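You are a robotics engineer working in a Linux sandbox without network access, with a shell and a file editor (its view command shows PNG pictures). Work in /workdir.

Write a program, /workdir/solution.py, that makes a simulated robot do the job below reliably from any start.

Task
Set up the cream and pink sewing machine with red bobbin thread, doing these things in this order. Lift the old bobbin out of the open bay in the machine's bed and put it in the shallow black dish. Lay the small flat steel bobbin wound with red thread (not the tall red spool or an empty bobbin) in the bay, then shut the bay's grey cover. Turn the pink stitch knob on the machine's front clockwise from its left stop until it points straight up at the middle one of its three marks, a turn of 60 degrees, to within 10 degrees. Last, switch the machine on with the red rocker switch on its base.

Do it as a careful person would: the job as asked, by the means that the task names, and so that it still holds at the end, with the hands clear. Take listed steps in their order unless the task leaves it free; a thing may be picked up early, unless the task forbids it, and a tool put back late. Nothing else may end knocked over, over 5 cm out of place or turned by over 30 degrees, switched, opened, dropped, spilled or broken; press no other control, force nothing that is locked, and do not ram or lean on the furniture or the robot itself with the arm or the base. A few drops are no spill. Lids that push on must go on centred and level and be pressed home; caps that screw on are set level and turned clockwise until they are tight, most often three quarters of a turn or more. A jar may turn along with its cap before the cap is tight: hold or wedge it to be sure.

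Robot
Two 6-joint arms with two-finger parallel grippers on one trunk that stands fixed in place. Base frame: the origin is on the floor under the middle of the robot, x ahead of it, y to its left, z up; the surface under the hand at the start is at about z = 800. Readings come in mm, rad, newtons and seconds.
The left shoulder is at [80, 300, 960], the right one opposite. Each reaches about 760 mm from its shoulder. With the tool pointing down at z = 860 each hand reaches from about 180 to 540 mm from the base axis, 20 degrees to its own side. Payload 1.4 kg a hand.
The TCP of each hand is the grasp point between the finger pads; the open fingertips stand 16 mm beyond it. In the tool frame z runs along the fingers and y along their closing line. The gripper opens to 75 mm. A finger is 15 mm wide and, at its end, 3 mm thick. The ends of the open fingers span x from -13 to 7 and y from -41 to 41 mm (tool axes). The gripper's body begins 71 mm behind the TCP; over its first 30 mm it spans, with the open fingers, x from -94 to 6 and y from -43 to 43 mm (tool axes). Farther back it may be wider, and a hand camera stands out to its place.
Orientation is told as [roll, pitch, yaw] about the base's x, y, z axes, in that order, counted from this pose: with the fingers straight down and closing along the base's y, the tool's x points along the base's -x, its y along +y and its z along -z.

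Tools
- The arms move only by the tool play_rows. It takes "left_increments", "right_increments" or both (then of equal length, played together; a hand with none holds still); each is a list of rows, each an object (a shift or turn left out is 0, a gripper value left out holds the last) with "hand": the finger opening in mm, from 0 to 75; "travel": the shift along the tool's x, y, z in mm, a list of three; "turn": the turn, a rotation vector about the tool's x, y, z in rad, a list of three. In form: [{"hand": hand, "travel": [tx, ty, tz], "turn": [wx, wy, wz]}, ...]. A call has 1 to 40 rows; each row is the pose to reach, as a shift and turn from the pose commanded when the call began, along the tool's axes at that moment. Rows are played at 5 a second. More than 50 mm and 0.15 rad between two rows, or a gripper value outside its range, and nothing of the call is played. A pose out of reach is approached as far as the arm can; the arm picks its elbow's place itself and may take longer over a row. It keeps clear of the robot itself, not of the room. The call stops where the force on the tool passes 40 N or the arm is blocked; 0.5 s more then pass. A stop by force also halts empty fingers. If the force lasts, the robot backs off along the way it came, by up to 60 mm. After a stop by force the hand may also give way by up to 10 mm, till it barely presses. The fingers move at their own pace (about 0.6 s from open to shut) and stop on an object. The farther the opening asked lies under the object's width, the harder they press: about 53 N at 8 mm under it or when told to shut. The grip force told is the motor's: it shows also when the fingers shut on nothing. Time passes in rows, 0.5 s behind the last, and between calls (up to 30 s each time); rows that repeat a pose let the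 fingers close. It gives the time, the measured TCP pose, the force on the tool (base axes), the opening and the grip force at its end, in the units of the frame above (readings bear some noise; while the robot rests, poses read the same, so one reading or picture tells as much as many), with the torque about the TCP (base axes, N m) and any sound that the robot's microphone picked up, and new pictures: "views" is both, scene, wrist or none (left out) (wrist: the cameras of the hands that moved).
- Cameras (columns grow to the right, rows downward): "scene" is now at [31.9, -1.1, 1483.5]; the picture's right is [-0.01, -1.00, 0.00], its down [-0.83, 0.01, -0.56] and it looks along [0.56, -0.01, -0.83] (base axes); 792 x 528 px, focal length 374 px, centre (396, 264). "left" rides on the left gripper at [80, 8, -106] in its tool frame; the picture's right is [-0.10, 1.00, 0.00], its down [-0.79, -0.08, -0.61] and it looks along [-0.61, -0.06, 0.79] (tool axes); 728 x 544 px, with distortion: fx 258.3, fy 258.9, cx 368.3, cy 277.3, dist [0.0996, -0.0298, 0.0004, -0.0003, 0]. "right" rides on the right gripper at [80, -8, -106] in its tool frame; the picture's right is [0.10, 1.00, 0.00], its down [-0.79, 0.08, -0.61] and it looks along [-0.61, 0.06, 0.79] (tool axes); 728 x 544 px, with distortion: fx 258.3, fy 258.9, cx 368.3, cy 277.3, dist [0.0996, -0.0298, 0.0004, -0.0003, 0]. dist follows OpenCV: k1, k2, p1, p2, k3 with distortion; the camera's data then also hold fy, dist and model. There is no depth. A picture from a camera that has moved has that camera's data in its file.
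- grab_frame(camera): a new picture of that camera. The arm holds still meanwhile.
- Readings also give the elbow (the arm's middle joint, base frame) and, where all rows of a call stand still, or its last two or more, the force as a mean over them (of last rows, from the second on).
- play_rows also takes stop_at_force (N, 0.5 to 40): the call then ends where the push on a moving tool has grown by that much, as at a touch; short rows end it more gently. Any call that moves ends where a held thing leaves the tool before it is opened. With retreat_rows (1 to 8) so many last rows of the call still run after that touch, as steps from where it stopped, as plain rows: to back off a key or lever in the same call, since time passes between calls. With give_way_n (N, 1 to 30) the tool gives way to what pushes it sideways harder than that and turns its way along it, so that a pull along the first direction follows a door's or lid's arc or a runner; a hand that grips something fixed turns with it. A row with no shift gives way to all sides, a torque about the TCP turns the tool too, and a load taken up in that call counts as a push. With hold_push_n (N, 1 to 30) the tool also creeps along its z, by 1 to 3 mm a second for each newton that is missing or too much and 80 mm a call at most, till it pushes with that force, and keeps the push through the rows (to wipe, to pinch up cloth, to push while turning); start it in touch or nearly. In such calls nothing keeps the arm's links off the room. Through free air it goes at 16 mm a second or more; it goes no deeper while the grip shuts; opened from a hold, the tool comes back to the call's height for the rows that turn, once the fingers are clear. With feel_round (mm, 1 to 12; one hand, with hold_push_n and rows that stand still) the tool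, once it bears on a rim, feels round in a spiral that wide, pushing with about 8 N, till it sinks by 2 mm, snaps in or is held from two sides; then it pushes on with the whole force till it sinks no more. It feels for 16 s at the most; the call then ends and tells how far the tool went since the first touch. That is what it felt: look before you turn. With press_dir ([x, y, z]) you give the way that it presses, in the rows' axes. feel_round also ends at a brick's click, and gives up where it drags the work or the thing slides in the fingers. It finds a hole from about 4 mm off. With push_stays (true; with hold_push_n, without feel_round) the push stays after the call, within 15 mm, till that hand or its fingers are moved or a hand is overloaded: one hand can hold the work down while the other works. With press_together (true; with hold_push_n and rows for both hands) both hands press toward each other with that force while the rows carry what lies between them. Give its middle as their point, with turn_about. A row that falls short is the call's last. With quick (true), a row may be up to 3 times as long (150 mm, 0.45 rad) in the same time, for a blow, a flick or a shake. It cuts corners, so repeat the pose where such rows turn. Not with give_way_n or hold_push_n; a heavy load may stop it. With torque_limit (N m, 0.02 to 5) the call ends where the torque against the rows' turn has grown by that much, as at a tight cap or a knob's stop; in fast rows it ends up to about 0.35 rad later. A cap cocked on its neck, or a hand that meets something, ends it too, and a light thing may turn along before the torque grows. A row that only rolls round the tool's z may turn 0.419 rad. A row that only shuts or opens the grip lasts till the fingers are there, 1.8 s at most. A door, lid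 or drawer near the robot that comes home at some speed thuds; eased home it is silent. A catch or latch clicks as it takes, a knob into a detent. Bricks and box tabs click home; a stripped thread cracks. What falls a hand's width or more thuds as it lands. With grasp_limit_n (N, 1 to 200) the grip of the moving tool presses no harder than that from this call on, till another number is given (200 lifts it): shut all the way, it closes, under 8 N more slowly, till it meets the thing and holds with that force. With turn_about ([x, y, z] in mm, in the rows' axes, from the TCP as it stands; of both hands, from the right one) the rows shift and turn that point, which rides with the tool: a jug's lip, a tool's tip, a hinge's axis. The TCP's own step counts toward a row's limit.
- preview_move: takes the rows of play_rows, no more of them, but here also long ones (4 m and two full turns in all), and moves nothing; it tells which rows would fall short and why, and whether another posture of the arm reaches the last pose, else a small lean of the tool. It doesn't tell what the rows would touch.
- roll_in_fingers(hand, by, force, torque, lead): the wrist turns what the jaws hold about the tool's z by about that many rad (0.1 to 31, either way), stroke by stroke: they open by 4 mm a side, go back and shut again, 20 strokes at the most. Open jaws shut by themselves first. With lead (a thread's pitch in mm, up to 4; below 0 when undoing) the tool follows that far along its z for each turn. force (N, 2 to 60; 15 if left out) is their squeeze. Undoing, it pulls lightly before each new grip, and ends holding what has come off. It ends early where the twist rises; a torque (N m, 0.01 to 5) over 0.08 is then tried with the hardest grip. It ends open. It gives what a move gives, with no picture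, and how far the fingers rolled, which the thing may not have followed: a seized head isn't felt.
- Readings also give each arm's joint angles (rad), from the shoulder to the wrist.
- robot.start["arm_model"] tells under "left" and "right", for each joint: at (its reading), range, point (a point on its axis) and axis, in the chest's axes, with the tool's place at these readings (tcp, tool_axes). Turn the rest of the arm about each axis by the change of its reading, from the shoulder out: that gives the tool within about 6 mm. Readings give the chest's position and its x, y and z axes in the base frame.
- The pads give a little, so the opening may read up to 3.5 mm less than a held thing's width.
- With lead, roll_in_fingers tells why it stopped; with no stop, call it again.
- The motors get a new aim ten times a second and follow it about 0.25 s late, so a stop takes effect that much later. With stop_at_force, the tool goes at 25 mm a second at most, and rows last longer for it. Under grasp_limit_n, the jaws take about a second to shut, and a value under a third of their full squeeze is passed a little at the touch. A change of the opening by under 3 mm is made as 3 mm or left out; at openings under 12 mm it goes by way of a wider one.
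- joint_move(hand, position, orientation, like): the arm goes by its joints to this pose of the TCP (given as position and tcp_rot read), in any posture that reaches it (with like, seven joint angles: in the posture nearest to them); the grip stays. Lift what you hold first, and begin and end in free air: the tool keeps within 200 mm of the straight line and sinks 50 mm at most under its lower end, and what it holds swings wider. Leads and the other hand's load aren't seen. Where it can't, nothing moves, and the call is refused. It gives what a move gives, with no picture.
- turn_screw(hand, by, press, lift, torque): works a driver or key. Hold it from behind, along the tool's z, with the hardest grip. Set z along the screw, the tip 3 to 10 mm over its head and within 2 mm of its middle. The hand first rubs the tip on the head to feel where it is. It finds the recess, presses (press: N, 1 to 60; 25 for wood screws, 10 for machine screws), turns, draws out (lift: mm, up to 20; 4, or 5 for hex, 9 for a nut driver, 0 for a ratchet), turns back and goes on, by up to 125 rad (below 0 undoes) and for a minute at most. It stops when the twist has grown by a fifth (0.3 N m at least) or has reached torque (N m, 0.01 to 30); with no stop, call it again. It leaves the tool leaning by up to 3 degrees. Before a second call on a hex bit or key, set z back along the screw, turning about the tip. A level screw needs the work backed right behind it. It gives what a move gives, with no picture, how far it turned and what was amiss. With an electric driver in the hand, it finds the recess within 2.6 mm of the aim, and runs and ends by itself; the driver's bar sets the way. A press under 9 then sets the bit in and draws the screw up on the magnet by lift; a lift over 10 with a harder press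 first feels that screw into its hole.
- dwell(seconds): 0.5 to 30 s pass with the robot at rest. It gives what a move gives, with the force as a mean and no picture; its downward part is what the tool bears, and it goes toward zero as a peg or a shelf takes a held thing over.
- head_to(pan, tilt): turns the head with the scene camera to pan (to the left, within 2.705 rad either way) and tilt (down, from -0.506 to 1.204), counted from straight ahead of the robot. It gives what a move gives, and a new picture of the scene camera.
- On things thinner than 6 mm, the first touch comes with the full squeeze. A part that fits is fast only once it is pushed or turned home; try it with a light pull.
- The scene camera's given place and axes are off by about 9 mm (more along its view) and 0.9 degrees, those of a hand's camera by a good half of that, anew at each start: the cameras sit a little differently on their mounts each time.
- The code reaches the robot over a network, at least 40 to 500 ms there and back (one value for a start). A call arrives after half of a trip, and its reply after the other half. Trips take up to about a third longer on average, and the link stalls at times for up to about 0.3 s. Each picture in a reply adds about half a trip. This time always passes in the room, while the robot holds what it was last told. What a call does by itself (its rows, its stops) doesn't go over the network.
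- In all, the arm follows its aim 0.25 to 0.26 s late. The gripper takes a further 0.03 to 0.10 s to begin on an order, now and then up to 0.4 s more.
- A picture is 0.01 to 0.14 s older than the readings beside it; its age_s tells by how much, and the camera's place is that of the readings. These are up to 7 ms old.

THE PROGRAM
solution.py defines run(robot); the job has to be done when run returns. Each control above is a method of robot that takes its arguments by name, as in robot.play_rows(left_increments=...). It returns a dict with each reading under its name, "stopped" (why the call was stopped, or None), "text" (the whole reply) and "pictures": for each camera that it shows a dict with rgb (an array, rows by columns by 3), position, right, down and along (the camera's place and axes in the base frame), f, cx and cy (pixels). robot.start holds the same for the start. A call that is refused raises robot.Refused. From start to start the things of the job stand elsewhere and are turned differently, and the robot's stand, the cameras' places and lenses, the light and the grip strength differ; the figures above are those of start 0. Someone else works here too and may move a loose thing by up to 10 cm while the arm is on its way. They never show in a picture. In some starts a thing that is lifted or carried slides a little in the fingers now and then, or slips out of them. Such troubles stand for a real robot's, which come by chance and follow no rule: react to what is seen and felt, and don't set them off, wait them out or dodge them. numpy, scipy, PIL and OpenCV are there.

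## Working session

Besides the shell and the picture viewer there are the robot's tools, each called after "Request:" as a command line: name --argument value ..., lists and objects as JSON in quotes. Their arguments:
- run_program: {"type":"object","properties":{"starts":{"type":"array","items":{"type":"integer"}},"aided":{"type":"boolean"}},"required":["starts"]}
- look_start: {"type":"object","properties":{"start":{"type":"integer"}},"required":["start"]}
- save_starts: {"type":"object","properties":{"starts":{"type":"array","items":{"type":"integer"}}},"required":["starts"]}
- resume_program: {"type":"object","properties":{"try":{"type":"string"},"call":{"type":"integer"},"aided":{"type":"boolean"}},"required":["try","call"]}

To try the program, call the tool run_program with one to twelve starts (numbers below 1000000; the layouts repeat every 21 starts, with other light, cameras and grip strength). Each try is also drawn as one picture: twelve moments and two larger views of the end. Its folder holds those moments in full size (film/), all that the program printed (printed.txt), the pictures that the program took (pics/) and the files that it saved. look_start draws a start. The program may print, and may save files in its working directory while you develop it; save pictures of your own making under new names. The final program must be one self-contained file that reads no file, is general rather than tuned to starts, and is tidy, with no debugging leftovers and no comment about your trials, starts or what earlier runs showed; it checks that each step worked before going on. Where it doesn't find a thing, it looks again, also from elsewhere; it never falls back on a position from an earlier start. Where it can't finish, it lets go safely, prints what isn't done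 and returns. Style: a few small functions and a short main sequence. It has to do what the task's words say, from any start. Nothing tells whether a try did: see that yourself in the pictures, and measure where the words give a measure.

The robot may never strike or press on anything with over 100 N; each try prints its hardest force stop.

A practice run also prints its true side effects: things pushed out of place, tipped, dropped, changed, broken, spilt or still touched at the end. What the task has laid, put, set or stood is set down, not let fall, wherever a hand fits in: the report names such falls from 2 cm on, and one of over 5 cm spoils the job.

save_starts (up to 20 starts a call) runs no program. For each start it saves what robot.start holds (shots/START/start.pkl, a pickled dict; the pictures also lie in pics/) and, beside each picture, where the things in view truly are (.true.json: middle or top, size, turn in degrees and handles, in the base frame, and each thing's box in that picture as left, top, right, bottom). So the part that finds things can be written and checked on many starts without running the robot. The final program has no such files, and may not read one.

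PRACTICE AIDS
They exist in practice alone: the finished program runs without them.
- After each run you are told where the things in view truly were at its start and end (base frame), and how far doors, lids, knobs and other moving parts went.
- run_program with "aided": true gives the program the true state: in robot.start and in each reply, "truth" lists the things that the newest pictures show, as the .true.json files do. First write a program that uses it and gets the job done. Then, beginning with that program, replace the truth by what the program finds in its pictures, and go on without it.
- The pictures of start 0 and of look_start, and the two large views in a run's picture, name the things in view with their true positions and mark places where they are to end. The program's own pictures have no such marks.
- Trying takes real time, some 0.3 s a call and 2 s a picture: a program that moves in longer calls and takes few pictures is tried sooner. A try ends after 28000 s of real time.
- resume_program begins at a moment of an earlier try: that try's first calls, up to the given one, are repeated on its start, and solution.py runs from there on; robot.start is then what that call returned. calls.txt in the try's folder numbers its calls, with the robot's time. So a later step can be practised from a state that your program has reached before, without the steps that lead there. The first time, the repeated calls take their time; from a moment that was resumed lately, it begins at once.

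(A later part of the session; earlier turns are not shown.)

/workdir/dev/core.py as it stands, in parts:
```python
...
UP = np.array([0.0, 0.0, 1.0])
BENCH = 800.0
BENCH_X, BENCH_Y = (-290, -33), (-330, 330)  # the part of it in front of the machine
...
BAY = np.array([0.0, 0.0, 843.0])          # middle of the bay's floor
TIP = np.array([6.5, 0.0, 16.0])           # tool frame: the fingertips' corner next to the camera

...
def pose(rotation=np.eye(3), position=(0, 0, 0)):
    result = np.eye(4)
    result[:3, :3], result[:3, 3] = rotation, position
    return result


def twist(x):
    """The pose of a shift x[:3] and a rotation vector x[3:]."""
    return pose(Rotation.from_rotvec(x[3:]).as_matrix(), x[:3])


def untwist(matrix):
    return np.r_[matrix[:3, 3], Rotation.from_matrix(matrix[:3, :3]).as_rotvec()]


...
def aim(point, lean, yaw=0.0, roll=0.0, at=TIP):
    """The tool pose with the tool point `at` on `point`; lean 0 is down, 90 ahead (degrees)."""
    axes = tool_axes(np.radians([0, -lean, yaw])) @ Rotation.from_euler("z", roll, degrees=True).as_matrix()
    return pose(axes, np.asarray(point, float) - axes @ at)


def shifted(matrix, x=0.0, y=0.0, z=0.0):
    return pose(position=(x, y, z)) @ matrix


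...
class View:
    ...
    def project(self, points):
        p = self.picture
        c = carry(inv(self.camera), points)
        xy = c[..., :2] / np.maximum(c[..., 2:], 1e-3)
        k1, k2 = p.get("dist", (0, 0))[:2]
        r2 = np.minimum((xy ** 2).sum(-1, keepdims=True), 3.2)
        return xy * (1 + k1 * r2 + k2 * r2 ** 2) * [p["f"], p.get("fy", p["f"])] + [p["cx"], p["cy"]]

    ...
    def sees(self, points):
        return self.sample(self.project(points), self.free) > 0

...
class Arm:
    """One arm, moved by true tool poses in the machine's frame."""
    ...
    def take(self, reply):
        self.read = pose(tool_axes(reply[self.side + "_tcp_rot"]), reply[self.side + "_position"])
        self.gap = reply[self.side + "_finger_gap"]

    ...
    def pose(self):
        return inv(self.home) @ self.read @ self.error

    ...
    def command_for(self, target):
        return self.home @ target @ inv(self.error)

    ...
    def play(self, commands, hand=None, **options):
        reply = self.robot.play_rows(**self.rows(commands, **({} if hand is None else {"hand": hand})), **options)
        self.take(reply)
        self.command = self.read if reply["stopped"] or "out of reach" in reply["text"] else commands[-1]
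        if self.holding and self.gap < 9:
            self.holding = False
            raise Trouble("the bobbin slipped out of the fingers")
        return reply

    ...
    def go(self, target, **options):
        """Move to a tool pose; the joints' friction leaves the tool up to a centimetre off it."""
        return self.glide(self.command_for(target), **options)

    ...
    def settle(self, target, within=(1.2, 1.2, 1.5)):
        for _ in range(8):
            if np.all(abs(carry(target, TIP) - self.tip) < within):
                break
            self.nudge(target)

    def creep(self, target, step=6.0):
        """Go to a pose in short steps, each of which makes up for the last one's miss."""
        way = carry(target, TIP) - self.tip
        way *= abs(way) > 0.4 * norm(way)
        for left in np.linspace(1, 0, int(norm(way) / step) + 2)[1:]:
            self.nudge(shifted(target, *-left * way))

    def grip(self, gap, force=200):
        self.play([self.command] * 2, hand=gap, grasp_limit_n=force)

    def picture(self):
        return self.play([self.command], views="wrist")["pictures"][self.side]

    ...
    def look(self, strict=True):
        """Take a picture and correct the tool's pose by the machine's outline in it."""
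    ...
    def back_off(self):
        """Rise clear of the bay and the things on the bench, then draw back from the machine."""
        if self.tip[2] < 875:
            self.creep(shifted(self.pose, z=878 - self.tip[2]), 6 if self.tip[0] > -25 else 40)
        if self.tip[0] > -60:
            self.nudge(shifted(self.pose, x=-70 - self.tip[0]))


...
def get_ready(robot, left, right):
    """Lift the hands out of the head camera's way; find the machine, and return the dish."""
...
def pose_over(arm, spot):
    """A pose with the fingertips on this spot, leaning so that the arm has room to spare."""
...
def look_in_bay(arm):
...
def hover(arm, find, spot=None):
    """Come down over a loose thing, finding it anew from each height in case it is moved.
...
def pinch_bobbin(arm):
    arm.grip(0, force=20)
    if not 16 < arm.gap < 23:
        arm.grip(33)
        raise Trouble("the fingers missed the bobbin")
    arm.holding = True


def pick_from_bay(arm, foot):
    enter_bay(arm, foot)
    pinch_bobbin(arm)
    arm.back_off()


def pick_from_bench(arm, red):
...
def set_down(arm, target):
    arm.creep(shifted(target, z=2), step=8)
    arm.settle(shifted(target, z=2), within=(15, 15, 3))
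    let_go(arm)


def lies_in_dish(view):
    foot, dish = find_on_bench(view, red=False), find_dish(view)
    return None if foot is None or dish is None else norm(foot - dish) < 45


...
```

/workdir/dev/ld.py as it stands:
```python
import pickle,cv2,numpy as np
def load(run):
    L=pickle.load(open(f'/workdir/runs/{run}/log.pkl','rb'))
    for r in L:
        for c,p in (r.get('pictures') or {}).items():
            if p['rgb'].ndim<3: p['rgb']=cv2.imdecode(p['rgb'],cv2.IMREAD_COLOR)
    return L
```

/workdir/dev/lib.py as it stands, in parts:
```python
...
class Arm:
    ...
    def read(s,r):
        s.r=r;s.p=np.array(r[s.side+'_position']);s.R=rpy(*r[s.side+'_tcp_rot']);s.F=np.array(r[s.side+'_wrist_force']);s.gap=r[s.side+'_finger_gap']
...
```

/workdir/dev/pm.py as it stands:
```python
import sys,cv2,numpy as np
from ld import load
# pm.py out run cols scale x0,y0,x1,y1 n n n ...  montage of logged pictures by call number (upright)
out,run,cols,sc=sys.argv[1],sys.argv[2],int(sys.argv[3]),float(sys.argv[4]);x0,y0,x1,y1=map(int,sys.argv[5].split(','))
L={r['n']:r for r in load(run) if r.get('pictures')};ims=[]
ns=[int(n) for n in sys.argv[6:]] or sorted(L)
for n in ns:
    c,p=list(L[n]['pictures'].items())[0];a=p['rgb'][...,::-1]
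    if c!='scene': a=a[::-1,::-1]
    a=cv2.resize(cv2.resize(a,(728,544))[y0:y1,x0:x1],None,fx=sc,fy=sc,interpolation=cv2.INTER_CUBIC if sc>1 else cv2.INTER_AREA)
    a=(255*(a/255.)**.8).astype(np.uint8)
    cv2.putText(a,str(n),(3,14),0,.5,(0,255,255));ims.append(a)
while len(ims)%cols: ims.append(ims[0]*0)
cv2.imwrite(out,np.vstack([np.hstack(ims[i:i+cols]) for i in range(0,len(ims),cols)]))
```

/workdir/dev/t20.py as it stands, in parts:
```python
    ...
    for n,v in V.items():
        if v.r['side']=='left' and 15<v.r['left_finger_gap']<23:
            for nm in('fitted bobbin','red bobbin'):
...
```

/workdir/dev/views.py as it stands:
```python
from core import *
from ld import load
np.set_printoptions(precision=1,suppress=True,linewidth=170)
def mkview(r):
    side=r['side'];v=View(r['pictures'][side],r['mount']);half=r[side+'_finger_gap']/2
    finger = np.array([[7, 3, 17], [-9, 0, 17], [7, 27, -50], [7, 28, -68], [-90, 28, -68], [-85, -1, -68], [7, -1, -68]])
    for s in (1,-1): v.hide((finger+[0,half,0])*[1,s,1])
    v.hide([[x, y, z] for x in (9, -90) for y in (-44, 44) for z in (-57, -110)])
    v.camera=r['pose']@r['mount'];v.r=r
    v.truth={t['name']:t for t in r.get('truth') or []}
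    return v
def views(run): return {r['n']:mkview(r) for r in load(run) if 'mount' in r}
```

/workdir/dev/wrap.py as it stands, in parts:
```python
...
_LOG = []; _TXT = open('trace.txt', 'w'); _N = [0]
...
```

Request:
run_program --starts '[43,44,45,46,47,48]' --aided true

```text
start 43: the program ran to its end; ended at 222 s after 115 calls; force stops 0; side effects: none; picture: runs/015_start43/film.png
truly, at the start (base frame, mm): fitted bobbin middle [590.0, 90.0, 849.0], turned 90.0 degrees; coin dish top [390.0, -80.0, 804.0], turned 90.0 degrees; red bobbin middle [451.0, 51.0, 806.0], turned 179.0 degrees; bobbin bay top [590.0, 90.0, 843.0], turned -90.0 degrees; bobbin cover middle [619.0, 90.0, 896.0], turned to 100.0 degrees (shut 0.0, open 100.0); stitch dial middle [613.0, -60.0, 990.0], turned to 0.0 degrees (shut 0.0, open 120.0); sewing machine power switch middle [562.0, -90.0, 829.0], turned to -12.0 degrees (shut -12.0, open 12.0); worn knee panel middle [402.0, 253.0, 801.0], its own corners [[461.0, 171.0, 801.0], [481.0, 308.0, 801.0], [346.0, 332.0, 801.0], [326.0, 196.0, 801.0]], 100% lying open; denim pocket middle [411.0, 432.0, 801.0], its own corners [[485.0, 374.0, 801.0], [468.0, 501.0, 801.0], [340.0, 489.0, 801.0], [358.0, 362.0, 801.0]], 100% lying open; pin cushion middle [391.0, -451.0, 819.0]; empty bobbin middle [565.0, -310.0, 806.0], turned -90.0 degrees; empty bobbin middle [565.0, -350.0, 806.0], turned -90.0 degrees; red thread spool middle [555.0, -190.0, 827.0], turned -90.0 degrees; sewing bench upper left drawer middle [465.0, -355.0, 689.0], slid to 0.0 (shut 0.0, open 328.0); sewing bench upper far left drawer middle [465.0, 235.0, 689.0], slid to 0.0 (shut 0.0, open 328.0); coin dish middle [390.0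, -80.0, 807.0], turned 90.0 degrees
truly, at the end (base frame, mm): fitted bobbin middle [555.0, 97.0, 810.0], turned 82.0 degrees; coin dish top [390.0, -80.0, 804.0], turned 90.0 degrees; red bobbin middle [451.0, 51.0, 806.0], turned 179.0 degrees; bobbin bay top [590.0, 90.0, 843.0], turned -90.0 degrees; bobbin cover middle [619.0, 90.0, 896.0], turned to 100.0 degrees (shut 0.0, open 100.0); stitch dial middle [613.0, -60.0, 990.0], turned to 0.0 degrees (shut 0.0, open 120.0); sewing machine power switch middle [562.0, -90.0, 829.0], turned to -12.0 degrees (shut -12.0, open 12.0); pin cushion middle [391.0, -451.0, 819.0]; worn knee panel middle [402.0, 253.0, 801.0], its own corners [[461.0, 171.0, 801.0], [481.0, 308.0, 801.0], [346.0, 332.0, 801.0], [326.0, 196.0, 801.0]], 100% lying open; denim pocket middle [411.0, 432.0, 801.0], its own corners [[485.0, 374.0, 801.0], [468.0, 501.0, 801.0], [340.0, 489.0, 801.0], [358.0, 362.0, 801.0]], 100% lying open; stock ribbon reel middle [495.0, -550.0, 812.0], turned -90.0 degrees; presser foot lever middle [622.0, 242.0, 1000.0], turned to 0.2 degrees (shut 0.0, open 50.0); empty bobbin middle [565.0, -350.0, 806.0], turned -90.0 degrees; sewing machine sew key middle [627.0, 192.0, 990.0], slid to -0.0 (shut 0.0, open 3.0); sewing bench upper left drawer middle [465.0, -355.0, 689.0], slid to 0.0 (shut 0.0, open 328.0); empty bobbin middle [565.0, -310.0, 806.0], turned -90.0 degrees
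truly, parts that move: bobbin cover turns from 0 (shut) to 100 (open) degrees: 100 at the start, 100 to 100 on the way, 100 at the end; stitch dial turns from 0 (shut) to 120 (open) degrees: 0 at the start, 0 to 0 on the way, 0 at the end; sewing machine power switch turns from -12 (shut) to 12 (open) degrees: -12 at the start, -12 to -12 on the way, -12 at the end; sewing bench upper left drawer slides from 0 (shut) to 328 (open) mm: 0 at the start, 0 to 0 on the way, 0 at the end; sewing bench upper far left drawer slides from 0 (shut) to 328 (open) mm: 0 at the start, 0 to 0 on the way, 0 at the end; presser foot lever turns from 0 (shut) to 50 (open) degrees: 0.2 at the start, 0.2 to 0.2 on the way, 0.2 at the end; sewing machine sew key slides from 0 (shut) to 3 (open) mm: -0 at the start, -0 to -0 on the way, -0 at the end; sewing machine needle bar slides from 0 (shut) to 12 (open) mm: -0 at the start, -0 to -0 on the way, -0 at the end
Trying again: the bobbin slipped out of the fingers
Trying again: a bobbin or the dish was not found
Trying again: a bobbin or the dish was not found
Trying again: a bobbin or the dish was not found
Trying again: a bobbin or the dish was not found
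Stopped because a bobbin or the dish was not found. Not done: put the old bobbin in the dish, lay the red bobbin in the bay, shut the cover, turn the stitch knob, switch on.

start 44: the program ran to its end; ended at 204 s after 129 calls; force stops 0; side effects: none; picture: runs/015_start44/film.png
truly, at the start (base frame, mm): fitted bobbin middle [540.0, -10.0, 849.0], turned 90.0 degrees; coin dish top [340.0, -180.0, 804.0], turned 90.0 degrees; red bobbin middle [415.0, -86.0, 806.0], turned -136.0 degrees; bobbin bay top [540.0, -10.0, 843.0], turned -90.0 degrees; bobbin cover middle [569.0, -10.0, 896.0], turned to 100.0 degrees (shut 0.0, open 100.0); stitch dial middle [563.0, -160.0, 990.0], turned to 0.0 degrees (shut 0.0, open 120.0); sewing machine power switch middle [512.0, -190.0, 829.0], turned to -12.0 degrees (shut -12.0, open 12.0); denim pocket middle [361.0, 332.0, 801.0], its own corners [[435.0, 274.0, 801.0], [418.0, 401.0, 801.0], [290.0, 389.0, 801.0], [308.0, 262.0, 801.0]], 100% lying open; red thread spool middle [505.0, -290.0, 827.0], turned -90.0 degrees; coin dish middle [340.0, -180.0, 807.0], turned 90.0 degrees; empty bobbin middle [515.0, -410.0, 806.0], turned -90.0 degrees; worn knee panel middle [352.0, 153.0, 801.0], its own corners [[411.0, 71.0, 801.0], [431.0, 208.0, 801.0], [296.0, 232.0, 801.0], [276.0, 96.0, 801.0]], 100% lying open; empty bobbin middle [515.0, -450.0, 806.0], turned -90.0 degrees; skirt hem panel middle [621.0, 331.0, 800.0], its own corners [[744.0, 275.0, 801.0], [738.0, 394.0, 801.0], [502.0, 383.0, 801.0], [507.0, 264.0, 801.0]], 100% lying open; sewing bench upper left drawer middle [415.0, -455.0, 689.0], slid to 0.0 (shut 0.0, open 328.0); sewing bench upper far left drawer middle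 [415.0, 135.0, 689.0], slid to 0.0 (shut 0.0, open 328.0)
truly, at the end (base frame, mm): fitted bobbin middle [482.0, -1.0, 810.0], turned 40.0 degrees; coin dish top [340.0, -180.0, 804.0], turned 90.0 degrees; red bobbin middle [544.0, -10.0, 849.0], turned -112.0 degrees; bobbin bay top [540.0, -10.0, 843.0], turned -90.0 degrees; bobbin cover middle [569.0, -10.0, 896.0], turned to 100.0 degrees (shut 0.0, open 100.0); stitch dial middle [563.0, -160.0, 990.0], turned to 0.0 degrees (shut 0.0, open 120.0); sewing machine power switch middle [512.0, -190.0, 829.0], turned to -12.0 degrees (shut -12.0, open 12.0); sewing machine sew key middle [577.0, 92.0, 990.0], slid to -0.0 (shut 0.0, open 3.0); sewing machine middle [625.0, -15.0, 952.0], turned -90.0 degrees; sewing machine needle bar middle [617.0, 90.0, 914.0], slid to -0.0 (shut 0.0, open 12.0); presser foot lever middle [572.0, 142.0, 1000.0], turned to 0.3 degrees (shut 0.0, open 50.0); pin cushion middle [341.0, -551.0, 819.0]; presser foot middle [635.0, 90.0, 899.0], slid to 0.1 (shut -1.0, open 19.0); empty bobbin middle [515.0, -410.0, 806.0], turned -90.0 degrees; empty bobbin middle [515.0, -450.0, 806.0], turned -90.0 degrees; fitted thread spool middle [645.0, -130.0, 1120.0], turned 90.0 degrees
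truly, parts that move: bobbin cover turns from 0 (shut) to 100 (open) degrees: 100 at the start, 100 to 100 on the way, 100 at the end; stitch dial turns from 0 (shut) to 120 (open) degrees: 0 at the start, 0 to 0 on the way, 0 at the end; sewing machine power switch turns from -12 (shut) to 12 (open) degrees: -12 at the start, -12 to -12 on the way, -12 at the end; sewing bench upper left drawer slides from 0 (shut) to 328 (open) mm: 0 at the start, 0 to 0 on the way, 0 at the end; sewing bench upper far left drawer slides from 0 (shut) to 328 (open) mm: 0 at the start, 0 to 0 on the way, 0 at the end; presser foot lever turns from 0 (shut) to 50 (open) degrees: 0.2 at the start, 0.2 to 0.3 on the way, 0.3 at the end; sewing machine sew key slides from 0 (shut) to 3 (open) mm: -0 at the start, -0 to -0 on the way, -0 at the end; sewing machine needle bar slides from 0 (shut) to 12 (open) mm: -0 at the start, -0 to -0 on the way, -0 at the end
Trying again: the bobbin slipped out of the fingers
Trying again: a bobbin or the dish was not found
Trying again: the bobbin slipped out of the fingers

start 45: the program ran to its end; ended at 137 s after 102 calls; force stops 0; side effects: none; picture: runs/015_start45/film.png
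truly, at the start (base frame, mm): fitted bobbin middle [540.0, 40.0, 849.0], turned 90.0 degrees; coin dish top [340.0, -130.0, 804.0], turned 90.0 degrees; red bobbin middle [475.0, 88.0, 806.0], turned -13.0 degrees; bobbin bay top [540.0, 40.0, 843.0], turned -90.0 degrees; bobbin cover middle [569.0, 40.0, 896.0], turned to 100.0 degrees (shut 0.0, open 100.0); stitch dial middle [563.0, -110.0, 990.0], turned to 0.0 degrees (shut 0.0, open 120.0); sewing machine power switch middle [512.0, -140.0, 829.0], turned to -12.0 degrees (shut -12.0, open 12.0); denim pocket middle [361.0, 382.0, 801.0], its own corners [[435.0, 324.0, 801.0], [418.0, 451.0, 801.0], [290.0, 439.0, 801.0], [308.0, 312.0, 801.0]], 100% lying open; worn knee panel middle [352.0, 203.0, 801.0], its own corners [[411.0, 121.0, 801.0], [431.0, 258.0, 801.0], [296.0, 282.0, 801.0], [276.0, 146.0, 801.0]], 100% lying open; red thread spool middle [505.0, -240.0, 827.0], turned -90.0 degrees; empty bobbin middle [515.0, -360.0, 806.0], turned -90.0 degrees; coin dish middle [340.0, -130.0, 807.0], turned 90.0 degrees; pin cushion middle [341.0, -501.0, 819.0]; sewing bench upper left drawer middle [415.0, -405.0, 689.0], slid to 0.0 (shut 0.0, open 328.0); sewing bench upper far left drawer middle [415.0, 185.0, 689.0], slid to 0.0 (shut 0.0, open 328.0); presser foot lever middle [572.0, 192.0, 1000.0], turned to 0.2 degrees (shut 0.0, open 50.0)
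truly, at the end (base frame, mm): fitted bobbin middle [341.0, -129.0, 810.0], turned 87.0 degrees; coin dish top [340.0, -130.0, 804.0], turned 90.0 degrees; red bobbin middle [545.0, 38.0, 849.0], turned -18.0 degrees; bobbin bay top [540.0, 40.0, 843.0], turned -90.0 degrees; bobbin cover middle [569.0, 40.0, 896.0], turned to 100.0 degrees (shut 0.0, open 100.0); stitch dial middle [563.0, -110.0, 990.0], turned to 0.0 degrees (shut 0.0, open 120.0); sewing machine power switch middle [512.0, -140.0, 829.0], turned to -12.0 degrees (shut -12.0, open 12.0); sewing machine sew key middle [577.0, 142.0, 990.0], slid to -0.0 (shut 0.0, open 3.0); sewing machine middle [625.0, 35.0, 952.0], turned -90.0 degrees; pin cushion middle [341.0, -501.0, 819.0]; sewing machine needle bar middle [617.0, 140.0, 914.0], slid to -0.0 (shut 0.0, open 12.0); presser foot lever middle [572.0, 192.0, 999.0], turned to 0.5 degrees (shut 0.0, open 50.0); presser foot middle [635.0, 140.0, 899.0], slid to 0.2 (shut -1.0, open 19.0); empty bobbin middle [515.0, -400.0, 806.0], turned -90.0 degrees; empty bobbin middle [515.0, -360.0, 806.0], turned -90.0 degrees; fitted thread spool middle [645.0, -80.0, 1120.0], turned 90.0 degrees
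truly, parts that move: bobbin cover turns from 0 (shut) to 100 (open) degrees: 100 at the start, 100 to 100 on the way, 100 at the end; stitch dial turns from 0 (shut) to 120 (open) degrees: 0 at the start, 0 to 0 on the way, 0 at the end; sewing machine power switch turns from -12 (shut) to 12 (open) degrees: -12 at the start, -12 to -12 on the way, -12 at the end; sewing bench upper left drawer slides from 0 (shut) to 328 (open) mm: 0 at the start, 0 to 0 on the way, 0 at the end; sewing bench upper far left drawer slides from 0 (shut) to 328 (open) mm: 0 at the start, 0 to 0 on the way, 0 at the end; presser foot lever turns from 0 (shut) to 50 (open) degrees: 0.2 at the start, 0.2 to 0.5 on the way, 0.5 at the end; sewing machine sew key slides from 0 (shut) to 3 (open) mm: -0 at the start, -0 to -0 on the way, -0 at the end; sewing machine needle bar slides from 0 (shut) to 12 (open) mm: -0 at the start, -0 to -0 on the way, -0 at the end

start 46: the program ran to its end; ended at 175 s after 139 calls; force stops 0; side effects: none; picture: runs/015_start46/film.png
truly, at the start (base frame, mm): fitted bobbin middle [540.0, 40.0, 849.0], turned 90.0 degrees; coin dish top [340.0, -130.0, 804.0], turned 90.0 degrees; red bobbin middle [282.0, 89.0, 806.0], turned 137.0 degrees; bobbin bay top [540.0, 40.0, 843.0], turned -90.0 degrees; bobbin cover middle [569.0, 40.0, 896.0], turned to 100.0 degrees (shut 0.0, open 100.0); stitch dial middle [563.0, -110.0, 990.0], turned to 0.0 degrees (shut 0.0, open 120.0); sewing machine power switch middle [512.0, -140.0, 829.0], turned to -12.0 degrees (shut -12.0, open 12.0); denim pocket middle [361.0, 382.0, 801.0], its own corners [[435.0, 324.0, 801.0], [418.0, 451.0, 801.0], [290.0, 439.0, 801.0], [308.0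, 312.0, 801.0]], 100% lying open; worn knee panel middle [352.0, 203.0, 801.0], its own corners [[411.0, 121.0, 801.0], [431.0, 258.0, 801.0], [296.0, 282.0, 801.0], [276.0, 146.0, 801.0]], 100% lying open; red thread spool middle [505.0, -240.0, 827.0], turned -90.0 degrees; empty bobbin middle [515.0, -360.0, 806.0], turned -90.0 degrees; coin dish middle [340.0, -130.0, 807.0], turned 90.0 degrees; pin cushion middle [341.0, -501.0, 819.0]; sewing bench upper left drawer middle [415.0, -405.0, 689.0], slid to 0.0 (shut 0.0, open 328.0); sewing bench upper far left drawer middle [415.0, 185.0, 689.0], slid to 0.0 (shut 0.0, open 328.0); presser foot lever middle [572.0, 192.0, 1000.0], turned to 0.2 degrees (shut 0.0, open 50.0)
truly, at the end (base frame, mm): fitted bobbin middle [336.0, -130.0, 810.0], turned 90.0 degrees; coin dish top [340.0, -130.0, 804.0], turned 90.0 degrees; red bobbin middle [541.0, 41.0, 849.0], turned 137.0 degrees; bobbin bay top [540.0, 40.0, 843.0], turned -90.0 degrees; bobbin cover middle [569.0, 40.0, 896.0], turned to 100.0 degrees (shut 0.0, open 100.0); stitch dial middle [563.0, -110.0, 990.0], turned to 0.0 degrees (shut 0.0, open 120.0); sewing machine power switch middle [512.0, -140.0, 829.0], turned to -12.0 degrees (shut -12.0, open 12.0); sewing machine sew key middle [577.0, 142.0, 990.0], slid to -0.0 (shut 0.0, open 3.0); sewing machine middle [625.0, 35.0, 952.0], turned -90.0 degrees; pin cushion middle [341.0, -501.0, 819.0]; sewing machine needle bar middle [617.0, 140.0, 914.0], slid to -0.0 (shut 0.0, open 12.0); presser foot lever middle [572.0, 192.0, 1000.0], turned to 0.3 degrees (shut 0.0, open 50.0); presser foot middle [635.0, 140.0, 899.0], slid to 0.1 (shut -1.0, open 19.0); empty bobbin middle [515.0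, -400.0, 806.0], turned -90.0 degrees; fitted thread spool middle [645.0, -80.0, 1120.0], turned 90.0 degrees; empty bobbin middle [515.0, -360.0, 806.0], turned -90.0 degrees
truly, parts that move: bobbin cover turns from 0 (shut) to 100 (open) degrees: 100 at the start, 100 to 100 on the way, 100 at the end; stitch dial turns from 0 (shut) to 120 (open) degrees: 0 at the start, 0 to 0 on the way, 0 at the end; sewing machine power switch turns from -12 (shut) to 12 (open) degrees: -12 at the start, -12 to -12 on the way, -12 at the end; sewing bench upper left drawer slides from 0 (shut) to 328 (open) mm: 0 at the start, 0 to 0 on the way, 0 at the end; sewing bench upper far left drawer slides from 0 (shut) to 328 (open) mm: 0 at the start, 0 to 0 on the way, 0 at the end; presser foot lever turns from 0 (shut) to 50 (open) degrees: 0.2 at the start, 0.2 to 0.3 on the way, 0.3 at the end; sewing machine sew key slides from 0 (shut) to 3 (open) mm: -0 at the start, -0 to -0 on the way, -0 at the end; sewing machine needle bar slides from 0 (shut) to 12 (open) mm: -0 at the start, -0 to -0 on the way, -0 at the end
Trying again: the bobbin slipped out of the fingers
Trying again: the bobbin slipped out of the fingers

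start 47: the program ran to its end; ended at 213 s after 119 calls; force stops 0; side effects: none; picture: runs/015_start47/film.png
truly, at the start (base frame, mm): fitted bobbin middle [540.0, 40.0, 849.0], turned 90.0 degrees; coin dish top [340.0, -130.0, 804.0], turned 90.0 degrees; red bobbin middle [412.0, 42.0, 806.0], turned 71.0 degrees; bobbin bay top [540.0, 40.0, 843.0], turned -90.0 degrees; bobbin cover middle [569.0, 40.0, 896.0], turned to 100.0 degrees (shut 0.0, open 100.0); stitch dial middle [563.0, -110.0, 990.0], turned to 0.0 degrees (shut 0.0, open 120.0); sewing machine power switch middle [512.0, -140.0, 829.0], turned to -12.0 degrees (shut -12.0, open 12.0); denim pocket middle [361.0, 382.0, 801.0], its own corners [[435.0, 324.0, 801.0], [418.0, 451.0, 801.0], [290.0, 439.0, 801.0], [308.0, 312.0, 801.0]], 100% lying open; red thread spool middle [505.0, -240.0, 827.0], turned -90.0 degrees; worn knee panel middle [352.0, 203.0, 801.0], its own corners [[411.0, 121.0, 801.0], [431.0, 258.0, 801.0], [296.0, 282.0, 801.0], [276.0, 146.0, 801.0]], 100% lying open; empty bobbin middle [515.0, -360.0, 806.0], turned -90.0 degrees; coin dish middle [340.0, -130.0, 807.0], turned 90.0 degrees; pin cushion middle [341.0, -501.0, 819.0]; sewing bench upper left drawer middle [415.0, -405.0, 689.0], slid to 0.0 (shut 0.0, open 328.0); sewing bench upper far left drawer middle [415.0, 185.0, 689.0], slid to 0.0 (shut 0.0, open 328.0); presser foot lever middle [572.0, 192.0, 1000.0], turned to 0.2 degrees (shut 0.0, open 50.0)
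truly, at the end (base frame, mm): fitted bobbin middle [366.0, -151.0, 814.0], turned 154.0 degrees; coin dish top [340.0, -130.0, 804.0], turned 90.0 degrees; red bobbin middle [412.0, 42.0, 806.0], turned 71.0 degrees; bobbin bay top [540.0, 40.0, 843.0], turned -90.0 degrees; bobbin cover middle [569.0, 40.0, 896.0], turned to 100.0 degrees (shut 0.0, open 100.0); stitch dial middle [563.0, -110.0, 990.0], turned to 0.0 degrees (shut 0.0, open 120.0); sewing machine power switch middle [512.0, -140.0, 829.0], turned to -12.0 degrees (shut -12.0, open 12.0); pin cushion middle [341.0, -501.0, 819.0]; worn knee panel middle [352.0, 203.0, 801.0], its own corners [[411.0, 121.0, 801.0], [431.0, 258.0, 801.0], [296.0, 282.0, 801.0], [276.0, 146.0, 801.0]], 100% lying open; denim pocket middle [361.0, 382.0, 801.0], its own corners [[435.0, 324.0, 801.0], [418.0, 451.0, 801.0], [290.0, 439.0, 801.0], [308.0, 312.0, 801.0]], 100% lying open; empty bobbin middle [515.0, -400.0, 806.0], turned -90.0 degrees; empty bobbin middle [515.0, -360.0, 806.0], turned -90.0 degrees; stock ribbon reel middle [445.0, -600.0, 812.0], turned -90.0 degrees; presser foot lever middle [572.0, 192.0, 1000.0], turned to 0.2 degrees (shut 0.0, open 50.0); sewing bench upper left drawer middle [415.0, -405.0, 689.0], slid to 0.0 (shut 0.0, open 328.0); sewing machine sew key middle [577.0, 142.0, 990.0], slid to -0.0 (shut 0.0, open 3.0)
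truly, parts that move: bobbin cover turns from 0 (shut) to 100 (open) degrees: 100 at the start, 100 to 100 on the way, 100 at the end; stitch dial turns from 0 (shut) to 120 (open) degrees: 0 at the start, 0 to 0 on the way, 0 at the end; sewing machine power switch turns from -12 (shut) to 12 (open) degrees: -12 at the start, -12 to -12 on the way, -12 at the end; sewing bench upper left drawer slides from 0 (shut) to 328 (open) mm: 0 at the start, 0 to 0 on the way, 0 at the end; sewing bench upper far left drawer slides from 0 (shut) to 328 (open) mm: 0 at the start, 0 to 0 on the way, 0 at the end; presser foot lever turns from 0 (shut) to 50 (open) degrees: 0.2 at the start, 0.2 to 0.2 on the way, 0.2 at the end; sewing machine sew key slides from 0 (shut) to 3 (open) mm: -0 at the start, -0 to -0 on the way, -0 at the end; sewing machine needle bar slides from 0 (shut) to 12 (open) mm: -0 at the start, -0 to -0 on the way, -0 at the end
Trying again: the bobbin slipped out of the fingers
Trying again: a bobbin or the dish was not found
Trying again: a bobbin or the dish was not found
Trying again: a bobbin or the dish was not found
Trying again: a bobbin or the dish was not found
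Stopped because a bobbin or the dish was not found. Not done: put the old bobbin in the dish, lay the red bobbin in the bay, shut the cover, turn the stitch knob, switch on.

start 48: the program ran to its end; ended at 156 s after 107 calls; force stops 0; side effects: none; picture: runs/015_start48/film.png
truly, at the start (base frame, mm): fitted bobbin middle [540.0, 40.0, 849.0], turned 90.0 degrees; coin dish top [340.0, -130.0, 804.0], turned 90.0 degrees; red bobbin middle [362.0, -10.0, 806.0], turned 159.0 degrees; bobbin bay top [540.0, 40.0, 843.0], turned -90.0 degrees; bobbin cover middle [569.0, 40.0, 896.0], turned to 100.0 degrees (shut 0.0, open 100.0); stitch dial middle [563.0, -110.0, 990.0], turned to 0.0 degrees (shut 0.0, open 120.0); sewing machine power switch middle [512.0, -140.0, 829.0], turned to -12.0 degrees (shut -12.0, open 12.0); denim pocket middle [361.0, 382.0, 801.0], its own corners [[435.0, 324.0, 801.0], [418.0, 451.0, 801.0], [290.0, 439.0, 801.0], [308.0, 312.0, 801.0]], 100% lying open; red thread spool middle [505.0, -240.0, 827.0], turned -90.0 degrees; worn knee panel middle [352.0, 203.0, 801.0], its own corners [[411.0, 121.0, 801.0], [431.0, 258.0, 801.0], [296.0, 282.0, 801.0], [276.0, 146.0, 801.0]], 100% lying open; empty bobbin middle [515.0, -360.0, 806.0], turned -90.0 degrees; coin dish middle [340.0, -130.0, 807.0], turned 90.0 degrees; pin cushion middle [341.0, -501.0, 819.0]; sewing bench upper left drawer middle [415.0, -405.0, 689.0], slid to 0.0 (shut 0.0, open 328.0); sewing bench upper far left drawer middle [415.0, 185.0, 689.0], slid to 0.0 (shut 0.0, open 328.0); presser foot lever middle [572.0, 192.0, 1000.0], turned to 0.2 degrees (shut 0.0, open 50.0)
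truly, at the end (base frame, mm): fitted bobbin middle [338.0, -131.0, 810.0], turned 100.0 degrees; coin dish top [340.0, -130.0, 804.0], turned 90.0 degrees; red bobbin middle [531.0, 40.0, 849.0], turned 159.0 degrees; bobbin bay top [540.0, 40.0, 843.0], turned -90.0 degrees; bobbin cover middle [569.0, 40.0, 896.0], turned to 100.0 degrees (shut 0.0, open 100.0); stitch dial middle [563.0, -110.0, 990.0], turned to 0.0 degrees (shut 0.0, open 120.0); sewing machine power switch middle [512.0, -140.0, 829.0], turned to -12.0 degrees (shut -12.0, open 12.0); sewing machine sew key middle [577.0, 142.0, 990.0], slid to -0.0 (shut 0.0, open 3.0); sewing machine middle [625.0, 35.0, 952.0], turned -90.0 degrees; pin cushion middle [341.0, -501.0, 819.0]; sewing machine needle bar middle [617.0, 140.0, 914.0], slid to -0.0 (shut 0.0, open 12.0); presser foot lever middle [572.0, 192.0, 1000.0], turned to 0.2 degrees (shut 0.0, open 50.0); presser foot middle [635.0, 140.0, 899.0], slid to 0.1 (shut -1.0, open 19.0); empty bobbin middle [515.0, -400.0, 806.0], turned -90.0 degrees; empty bobbin middle [515.0, -360.0, 806.0], turned -90.0 degrees; fitted thread spool middle [645.0, -80.0, 1120.0], turned 90.0 degrees
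truly, parts that move: bobbin cover turns from 0 (shut) to 100 (open) degrees: 100 at the start, 100 to 100 on the way, 100 at the end; stitch dial turns from 0 (shut) to 120 (open) degrees: 0 at the start, 0 to 0 on the way, 0 at the end; sewing machine power switch turns from -12 (shut) to 12 (open) degrees: -12 at the start, -12 to -12 on the way, -12 at the end; sewing bench upper left drawer slides from 0 (shut) to 328 (open) mm: 0 at the start, 0 to 0 on the way, 0 at the end; sewing bench upper far left drawer slides from 0 (shut) to 328 (open) mm: 0 at the start, 0 to 0 on the way, 0 at the end; presser foot lever turns from 0 (shut) to 50 (open) degrees: 0.2 at the start, 0.2 to 0.2 on the way, 0.2 at the end; sewing machine sew key slides from 0 (shut) to 3 (open) mm: -0 at the start, -0 to -0 on the way, -0 at the end; sewing machine needle bar slides from 0 (shut) to 12 (open) mm: -0 at the start, -0 to -0 on the way, -0 at the end
Trying again: the bobbin slipped out of the fingers
Trying again: the bobbin slipped out of the fingers
```

```bash
cd /workdir; cp dev/core.py /tmp/core_run15.py; for d in runs/015*; do echo $d; awk '/DROP/{print; f=1} f&&/LOOK/{print; f=0}' $d/trace.txt | sed 's/tip.*moved[^]]*]//; s/cover.*//' | cut -c1-120; done; grep -E 'LOOK|>|!!|==' runs/015_start44/trace.txt | sed 's/moved[^]]*]//; s/cover.*//' | grep -v pose_over | sed -n 12,60p | cut -c1-110
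```

```text
runs/015_start43
?? DROP stow_old_bobbin row 2 of 6 from [1.1 -0. 875.8]
34 l LOOK 0.70  fit[555, 97, 810]t90 red[451, 51, 806]t0 
runs/015_start44
?? DROP stow_old_bobbin row 2 of 6 from [0.4 0.9 877.1]
34 l LOOK 0.70  fit[482, -1, 810]t90 red[415, -86, 806]t0 
?? DROP fit_red_bobbin row 1 of 10 from [-92.3 -139.5 837.6]
85 l LOOK 0.77  fit[482, -1, 810]t90 red[454, -146, 806]t180 
runs/015_start45
?? DROP fit_red_bobbin row 0 of 3 from [2.1 0.8 853.9]
102 l LOOK 0.73  fit[341, -129, 810]t0 red[545, 38, 849]t0 
runs/015_start46
?? DROP stow_old_bobbin row 0 of 3 from [1. 1.1 871.2]
34 l LOOK 0.71  fit[540, 42, 849]t0 red[282, 89, 806]t0 
?? DROP fit_red_bobbin row 2 of 5 from [-259.7 48.9 801.8]
95 l LOOK 0.95  fit[336, -130, 810]t0 red[275, 87, 806]t0 
runs/015_start47
?? DROP stow_old_bobbin row 8 of 14 from [-67.7 0.4 881.1]
36 l LOOK 0.73  fit[366, -151, 814]t90 red[412, 42, 806]t0 
runs/015_start48
?? DROP stow_old_bobbin row 2 of 6 from [-0. 1.3 878.2]
35 l LOOK 0.72  fit[457, 39, 806]t0 red[362, -10, 806]t0 
?? DROP fit_red_bobbin row 2 of 5 from [-45.2 -0.9 898.6]
107 l LOOK 0.73  fit[338, -131, 810]t0 red[531, 40, 849]t0 
34 l LOOK 0.70 tip [-31.8 -2.6 947.8]  fit[482, -1, 810]t90 red[415, -86, 806]t0 
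> find_in_bay None 0.11
36 l LOOK 0.93 tip [-185.8 4.6 896.7]  fit[482, -1, 810]t90 red[415, -86, 806]t0 
> find_on_bench None 0.26
> find_dish [-187.1 -145.9 804. ]
38 l LOOK 0.90 tip [-248.9 75.4 895. ]  fit[482, -1, 810]t90 red[415, -86, 806]t0 
> find_on_bench None 0.43
> find_dish [-218.2 -179.7 804. ]
40 l LOOK 0.87 tip [-237.6 -98.2 902.4]  fit[482, -1, 810]t90 red[415, -86, 806]t0 
> find_on_bench None 0.28
> find_dish [-197. -169.5 804. ]
42 l LOOK 0.90 tip [-147.4 -172.3 907. ]  fit[482, -1, 810]t90 red[415, -86, 806]t0 
> find_on_bench None 0.33
> find_dish [-176.6 -207.6 804. ]
44 l LOOK 0.82 tip [-249.5 243.4 897.1]  fit[482, -1, 810]t90 red[415, -86, 806]t0 
> find_on_bench None 0.36
> find_dish [-209.7 -159.9 804. ]
46 l LOOK 0.83 tip [-141.6 156. 909.6]  fit[482, -1, 810]t90 red[415, -86, 806]t0 
> find_on_bench None 0.31
> find_dish None
!! TROUBLE stow_old_bobbin a bobbin or the dish was not found
== stow_old_bobbin
49 l LOOK 0.85 tip [-97.4 0.2 946.3]  fit[482, -1, 810]t90 red[415, -86, 806]t0 
51 l LOOK 0.71 tip [-32.5 -4.8 947.9]  fit[482, -1, 810]t90 red[415, -86, 806]t0 
> find_in_bay None 0.09
53 l LOOK 0.90 tip [-184.7 6.2 896.3]  fit[482, -1, 810]t90 red[415, -86, 806]t0 
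> find_on_bench None 0.30
> find_dish [-187. -145.6 804. ]
55 l LOOK 0.90 tip [-248.7 75.6 896.4]  fit[482, -1, 810]t90 red[415, -86, 806]t0 
> find_on_bench [-236.1 -218.8 800.4] 0.53
> find_dish [-218.4 -180.9 804. ]
== fit_red_bobbin
58 l LOOK 0.89 tip [-178.3 2.9 908.7]  fit[482, -1, 810]t90 red[415, -86, 806]t0 
> find_on_bench [-125.1 -76.2 799.9] 0.92
61 l LOOK 0.86 tip [-128.2 -79.4 866.9]  fit[482, -1, 810]t90 red[415, -86, 806]t0 
> find_on_bench [-127.1 -76.3 799.9] 0.81
63 l LOOK 0.73 tip [-125.4 -75.3 834. ]  fit[482, -1, 810]t90 red[456, -151, 806]t0 
> find_on_bench [-82.9 -140.8 797.4] 0.86
65 l LOOK 0.88 tip [-134.5 -73.2 877.2]  fit[482, -1, 810]t90 red[456, -151, 806]t0 
> find_on_bench [-83.8 -141.1 799.1] 0.90
69 l LOOK 0.84 tip [-91.3 -142.8 868.3]  fit[482, -1, 810]t90 red[456, -151, 806]t0 
> find_on_bench [-84.4 -141.2 799.2] 0.89
71 l LOOK 0.84 tip [-86.1 -139.5 830.6]  fit[482, -1, 810]t90 red[456, -151, 806]t0 
> find_on_bench [-85. -141. 798.8] 0.84
!! TROUBLE fit_red_bobbin the bobbin slipped out of the fingers
== fit_red_bobbin
85 l LOOK 0.77 tip [-28.4 -3.9 952.4]  fit[482, -1, 810]t90 red[454, -146, 806]t180 
> find_in_bay None 0.09
88 l LOOK 0.90 tip [-185.3 4.3 897. ]  fit[482, -1, 810]t90 red[454, -146, 806]t180 
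```

```bash
cd /workdir/dev; cat > t21.py <<'E'
from views import *
import sys
ims=[]
for run,nm,ns in [('015_start43','fitted bobbin',None),('015_start44','fitted bobbin',None),('015_start47','fitted bobbin',None),('015_start48','fitted bobbin',None)]:
    V=views(run);L=load(run)
    bay=[t for r in L for t in r.get('truth') or [] if t['name']=='bobbin bay'][0];o=np.array(bay.get('top') or bay['centre'])*[1,1,0]
    k=0
    for n,v in V.items():
        t=v.truth.get(nm)
        if n<34 or not t or v.r['left_finger_gap']>15 and v.r['left_finger_gap']<22: continue
        c=np.array(t['centre'])-o;p=v.project(c)
        if not v.sees(c[None])[0]: continue
        a=cv2.getRectSubPix(v.picture['rgb'],(56,56),tuple(map(float,p)))[::-1,::-1,::-1]
        a=cv2.resize(a,None,fx=3,fy=3,interpolation=cv2.INTER_CUBIC);cv2.putText(a,f'{run[-2:]}:{n}',(3,14),0,.5,(0,255,255));ims.append(a);k+=1
        if k==8: break
    while len(ims)%8: ims.append(ims[0]*0)
cv2.imwrite('a.png',np.vstack([np.hstack(ims[i:i+8]) for i in range(0,len(ims),8)]))
E
python t21.py; python pm.py b.png 015_start44 3 0.6 0,0,728,544 36 38 40 42 44 55
```

```text
(no output)
```

View /workdir/dev/a.png

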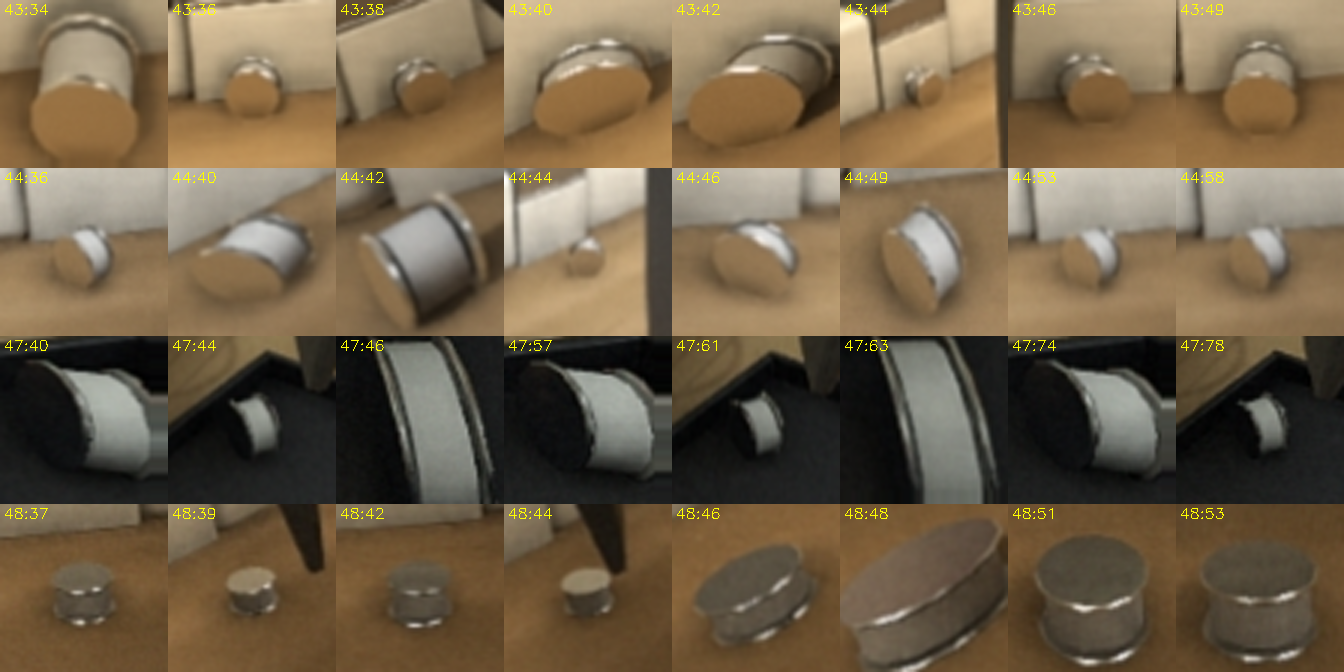

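View /workdir/dev/b.png

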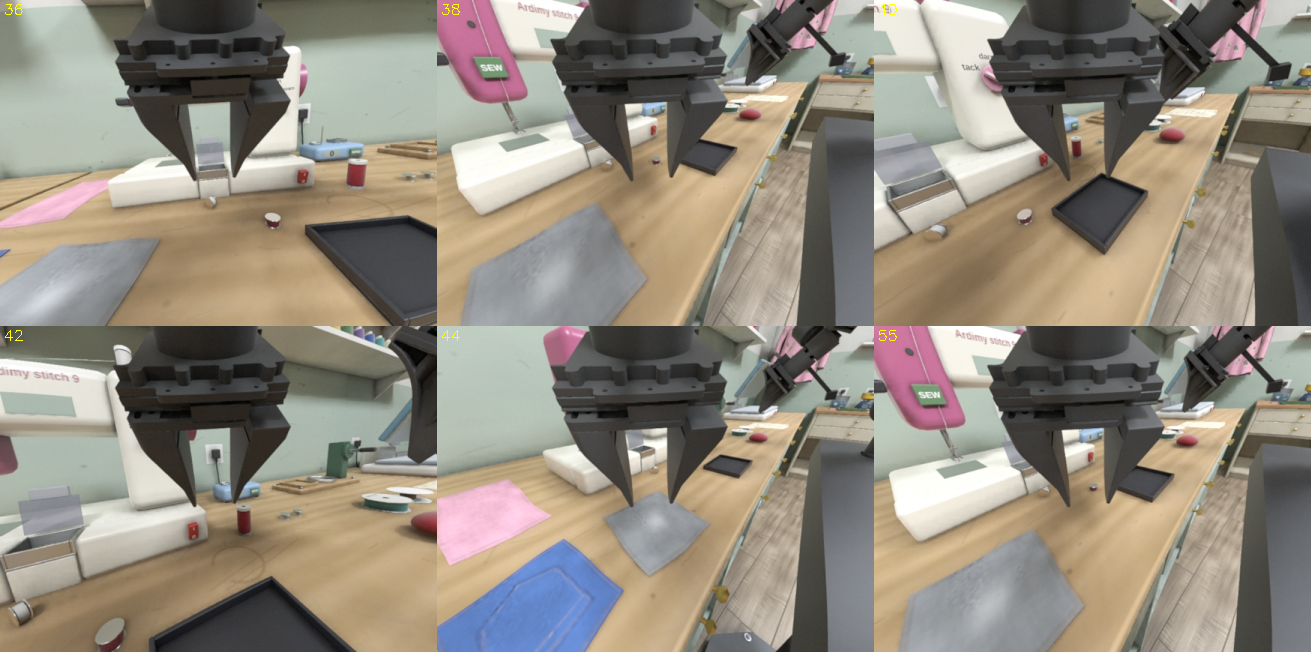

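```bash
cd /workdir/dev; python - <<'E'
s=open('core.py').read()
def rep(a,b):
    global s
    assert s.count(a)==1,(a,s.count(a)); s=s.replace(a,b)
rep("self.gap < 9:","self.gap < 6:")
rep("not 16 < arm.gap < 23","not 8 < arm.gap < 25")
rep("""def lies_in_dish(view):""",'''def lay_flat(arm):
    """Let go of a bobbin that was picked up on its rim, tilted so far that it settles on its face."""
    lean = np.degrees(np.arccos(-arm.pose[2, 2]))
    target = aim(CLEAR, lean - 50) if arm.gap > 15 else aim(CLEAR, 45, -90, -90)
    arm.go(aim(CLEAR + 50 * UP, 25))
    arm.look(strict=False)
    arm.go(shifted(target, z=40))
    arm.creep(shifted(target, z=4), step=8)
    arm.holding = False
    arm.grip(40)
    arm.go(arm.pose @ pose(position=(0, 0, -60)))


def lies_in_dish(view):''')
rep("TIP = np","CLEAR = np.array([-225.0, 50.0, BENCH])    # a free place on the bench\nTIP = np")
open('core.py','w').write(s)
E
python - <<'E'
from core import *
print(aim(CLEAR,45,-90,-90).round(2)); print(aim(CLEAR,0).round(2))
E
cat > e6.py <<'E'

# ======== rim experiment (development only)
def _where(arm, name):
    for r in _LOG[::-1]:
        for t in r.get('truth') or []:
            if t['name'] == name: return np.array(t['centre'], float) - _O[0], t['tilt']
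_O = [0]
def _toss(arm, g):
    x, y = g.uniform(-150, -60), g.uniform(-60, 40)
    arm.go(aim([x, y, 885], 38)); a = g.uniform(0, 6.28)
    end = arm.command_for(aim([min(x + 60 * np.cos(a), -50), y + 60 * np.sin(a), 885], 38))
    x = untwist(inv(arm.command) @ end); arm.holding = False
    rows = arm.rows([arm.command @ twist(x * s) for s in np.linspace(.2, 1, 5)])
    for r in list(rows.values())[0][2:]: r['hand'] = 26
    arm.take(arm.robot.play_rows(**rows)); arm.command = end
    arm.grip(45); arm.robot.head_to(pan=0.05, tilt=0.9)
def _session(arm, name, g, rounds):
    for k in range(rounds):
        _toss(arm, g); arm.go(aim([-190, 0, 900], 40)); arm.look(strict=False)
        c, tilt = _where(arm, name); print(name, 'tossed', c, tilt)
        if not (BENCH_X[0] < c[0] and c[2] > 795): return False
        if 45 < tilt < 135:
            for x, y, lean, yaw in [(-240, -100, 25, -45), (-150, -170, 40, -20), (-150, 150, 40, 0)]:
                arm.go(aim([x, y, 900], lean, yaw)); arm.look(strict=False)
            target = pose_over(arm, np.r_[c[:2], 801])
            for rise in (65, 35):
                arm.go(shifted(target, z=rise)); arm.look(strict=False)
            target = shifted(target, x=min(0, -42 - c[0]), z=2.5)
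            arm.settle(shifted(target, z=30), within=(2, 2, 8)); arm.creep(target); arm.settle(target, within=(4, 6, 2))
            pinch_bobbin(arm); print('  pinched', arm.gap); arm.go(shifted(arm.pose, x=-8, z=50))
            lay_flat(arm); arm.go(aim([-230, 20, 900], 30)); arm.look(strict=False)
            print('  laid', *_where(arm, name))
            if 45 < _where(arm, name)[1] < 135: return False
        pick_from_bench(arm, name == 'red bobbin')
    return True
def _exp(robot):
    left, right = Arm(robot, "left"), Arm(robot, "right")
    g = np.random.default_rng(int(sum(robot.start['left_position']) * 10))
    _O[0] = np.array([t for t in robot.start['truth'] if t['name'] == 'bobbin bay'][0]['top']) * [1, 1, 0]
    try:
        dish = get_ready(robot, left, right)
        pick_from_bench_red = lambda: pick_from_bench(left, True)
        look_in_bay(left); pick_from_bench_red()
        if _session(left, 'red bobbin', g, 4): set_down(left, hover(left, find_dish, dish))
        left.back_off(); pick_from_bay(left, look_in_bay(left))
        _session(left, 'fitted bobbin', g, 3)
    except Trouble as t: print('TROUBLE', t)
_run = _exp
E
python - <<'E'
import pickle
L=pickle.load(open('/workdir/runs/015_start44/log.pkl','rb'))
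print([t for t in L[0]['truth'] if t['name'] in('bobbin bay','red bobbin')])
print([t for t in L[60]['truth'] if 'bobbin' in t['name']][:2] if L[60].get('truth') else '')
E
cat core.py wrap.py e6.py > ../solution.py
```

```text
[[-1.0000e+00  0.0000e+00  0.0000e+00 -2.1850e+02]
 [-0.0000e+00  7.1000e-01 -7.1000e-01  6.1310e+01]
 [-0.0000e+00 -7.1000e-01 -7.1000e-01  8.1131e+02]
 [ 0.0000e+00  0.0000e+00  0.0000e+00  1.0000e+00]]
[[  -1.     0.     0.  -218.5]
 [   0.     1.     0.    50. ]
 [   0.     0.    -1.   816. ]
 [   0.     0.     0.     1. ]]
[{'name': 'red bobbin', 'centre': [415.0, -86.0, 806.0], 'size': [21.0, 21.0, 12.0], 'yaw': -136.0, 'tilt': 0, 'foot_top_z': [800.0, 811.0]}, {'name': 'bobbin bay', 'top': [540.0, -10.0, 843.0], 'size': [52.0, 42.0], 'yaw': -90.0}]
[{'name': 'fitted bobbin', 'centre': [482.0, -1.0, 810.0], 'size': [21.0, 21.0, 12.0], 'yaw': 40.0, 'tilt': 90, 'foot_top_z': [796.0, 823.0]}, {'name': 'red bobbin', 'centre': [415.0, -86.0, 806.0], 'size': [21.0, 21.0, 12.0], 'yaw': -136.0, 'tilt': 0, 'foot_top_z': [800.0, 811.0]}]
```

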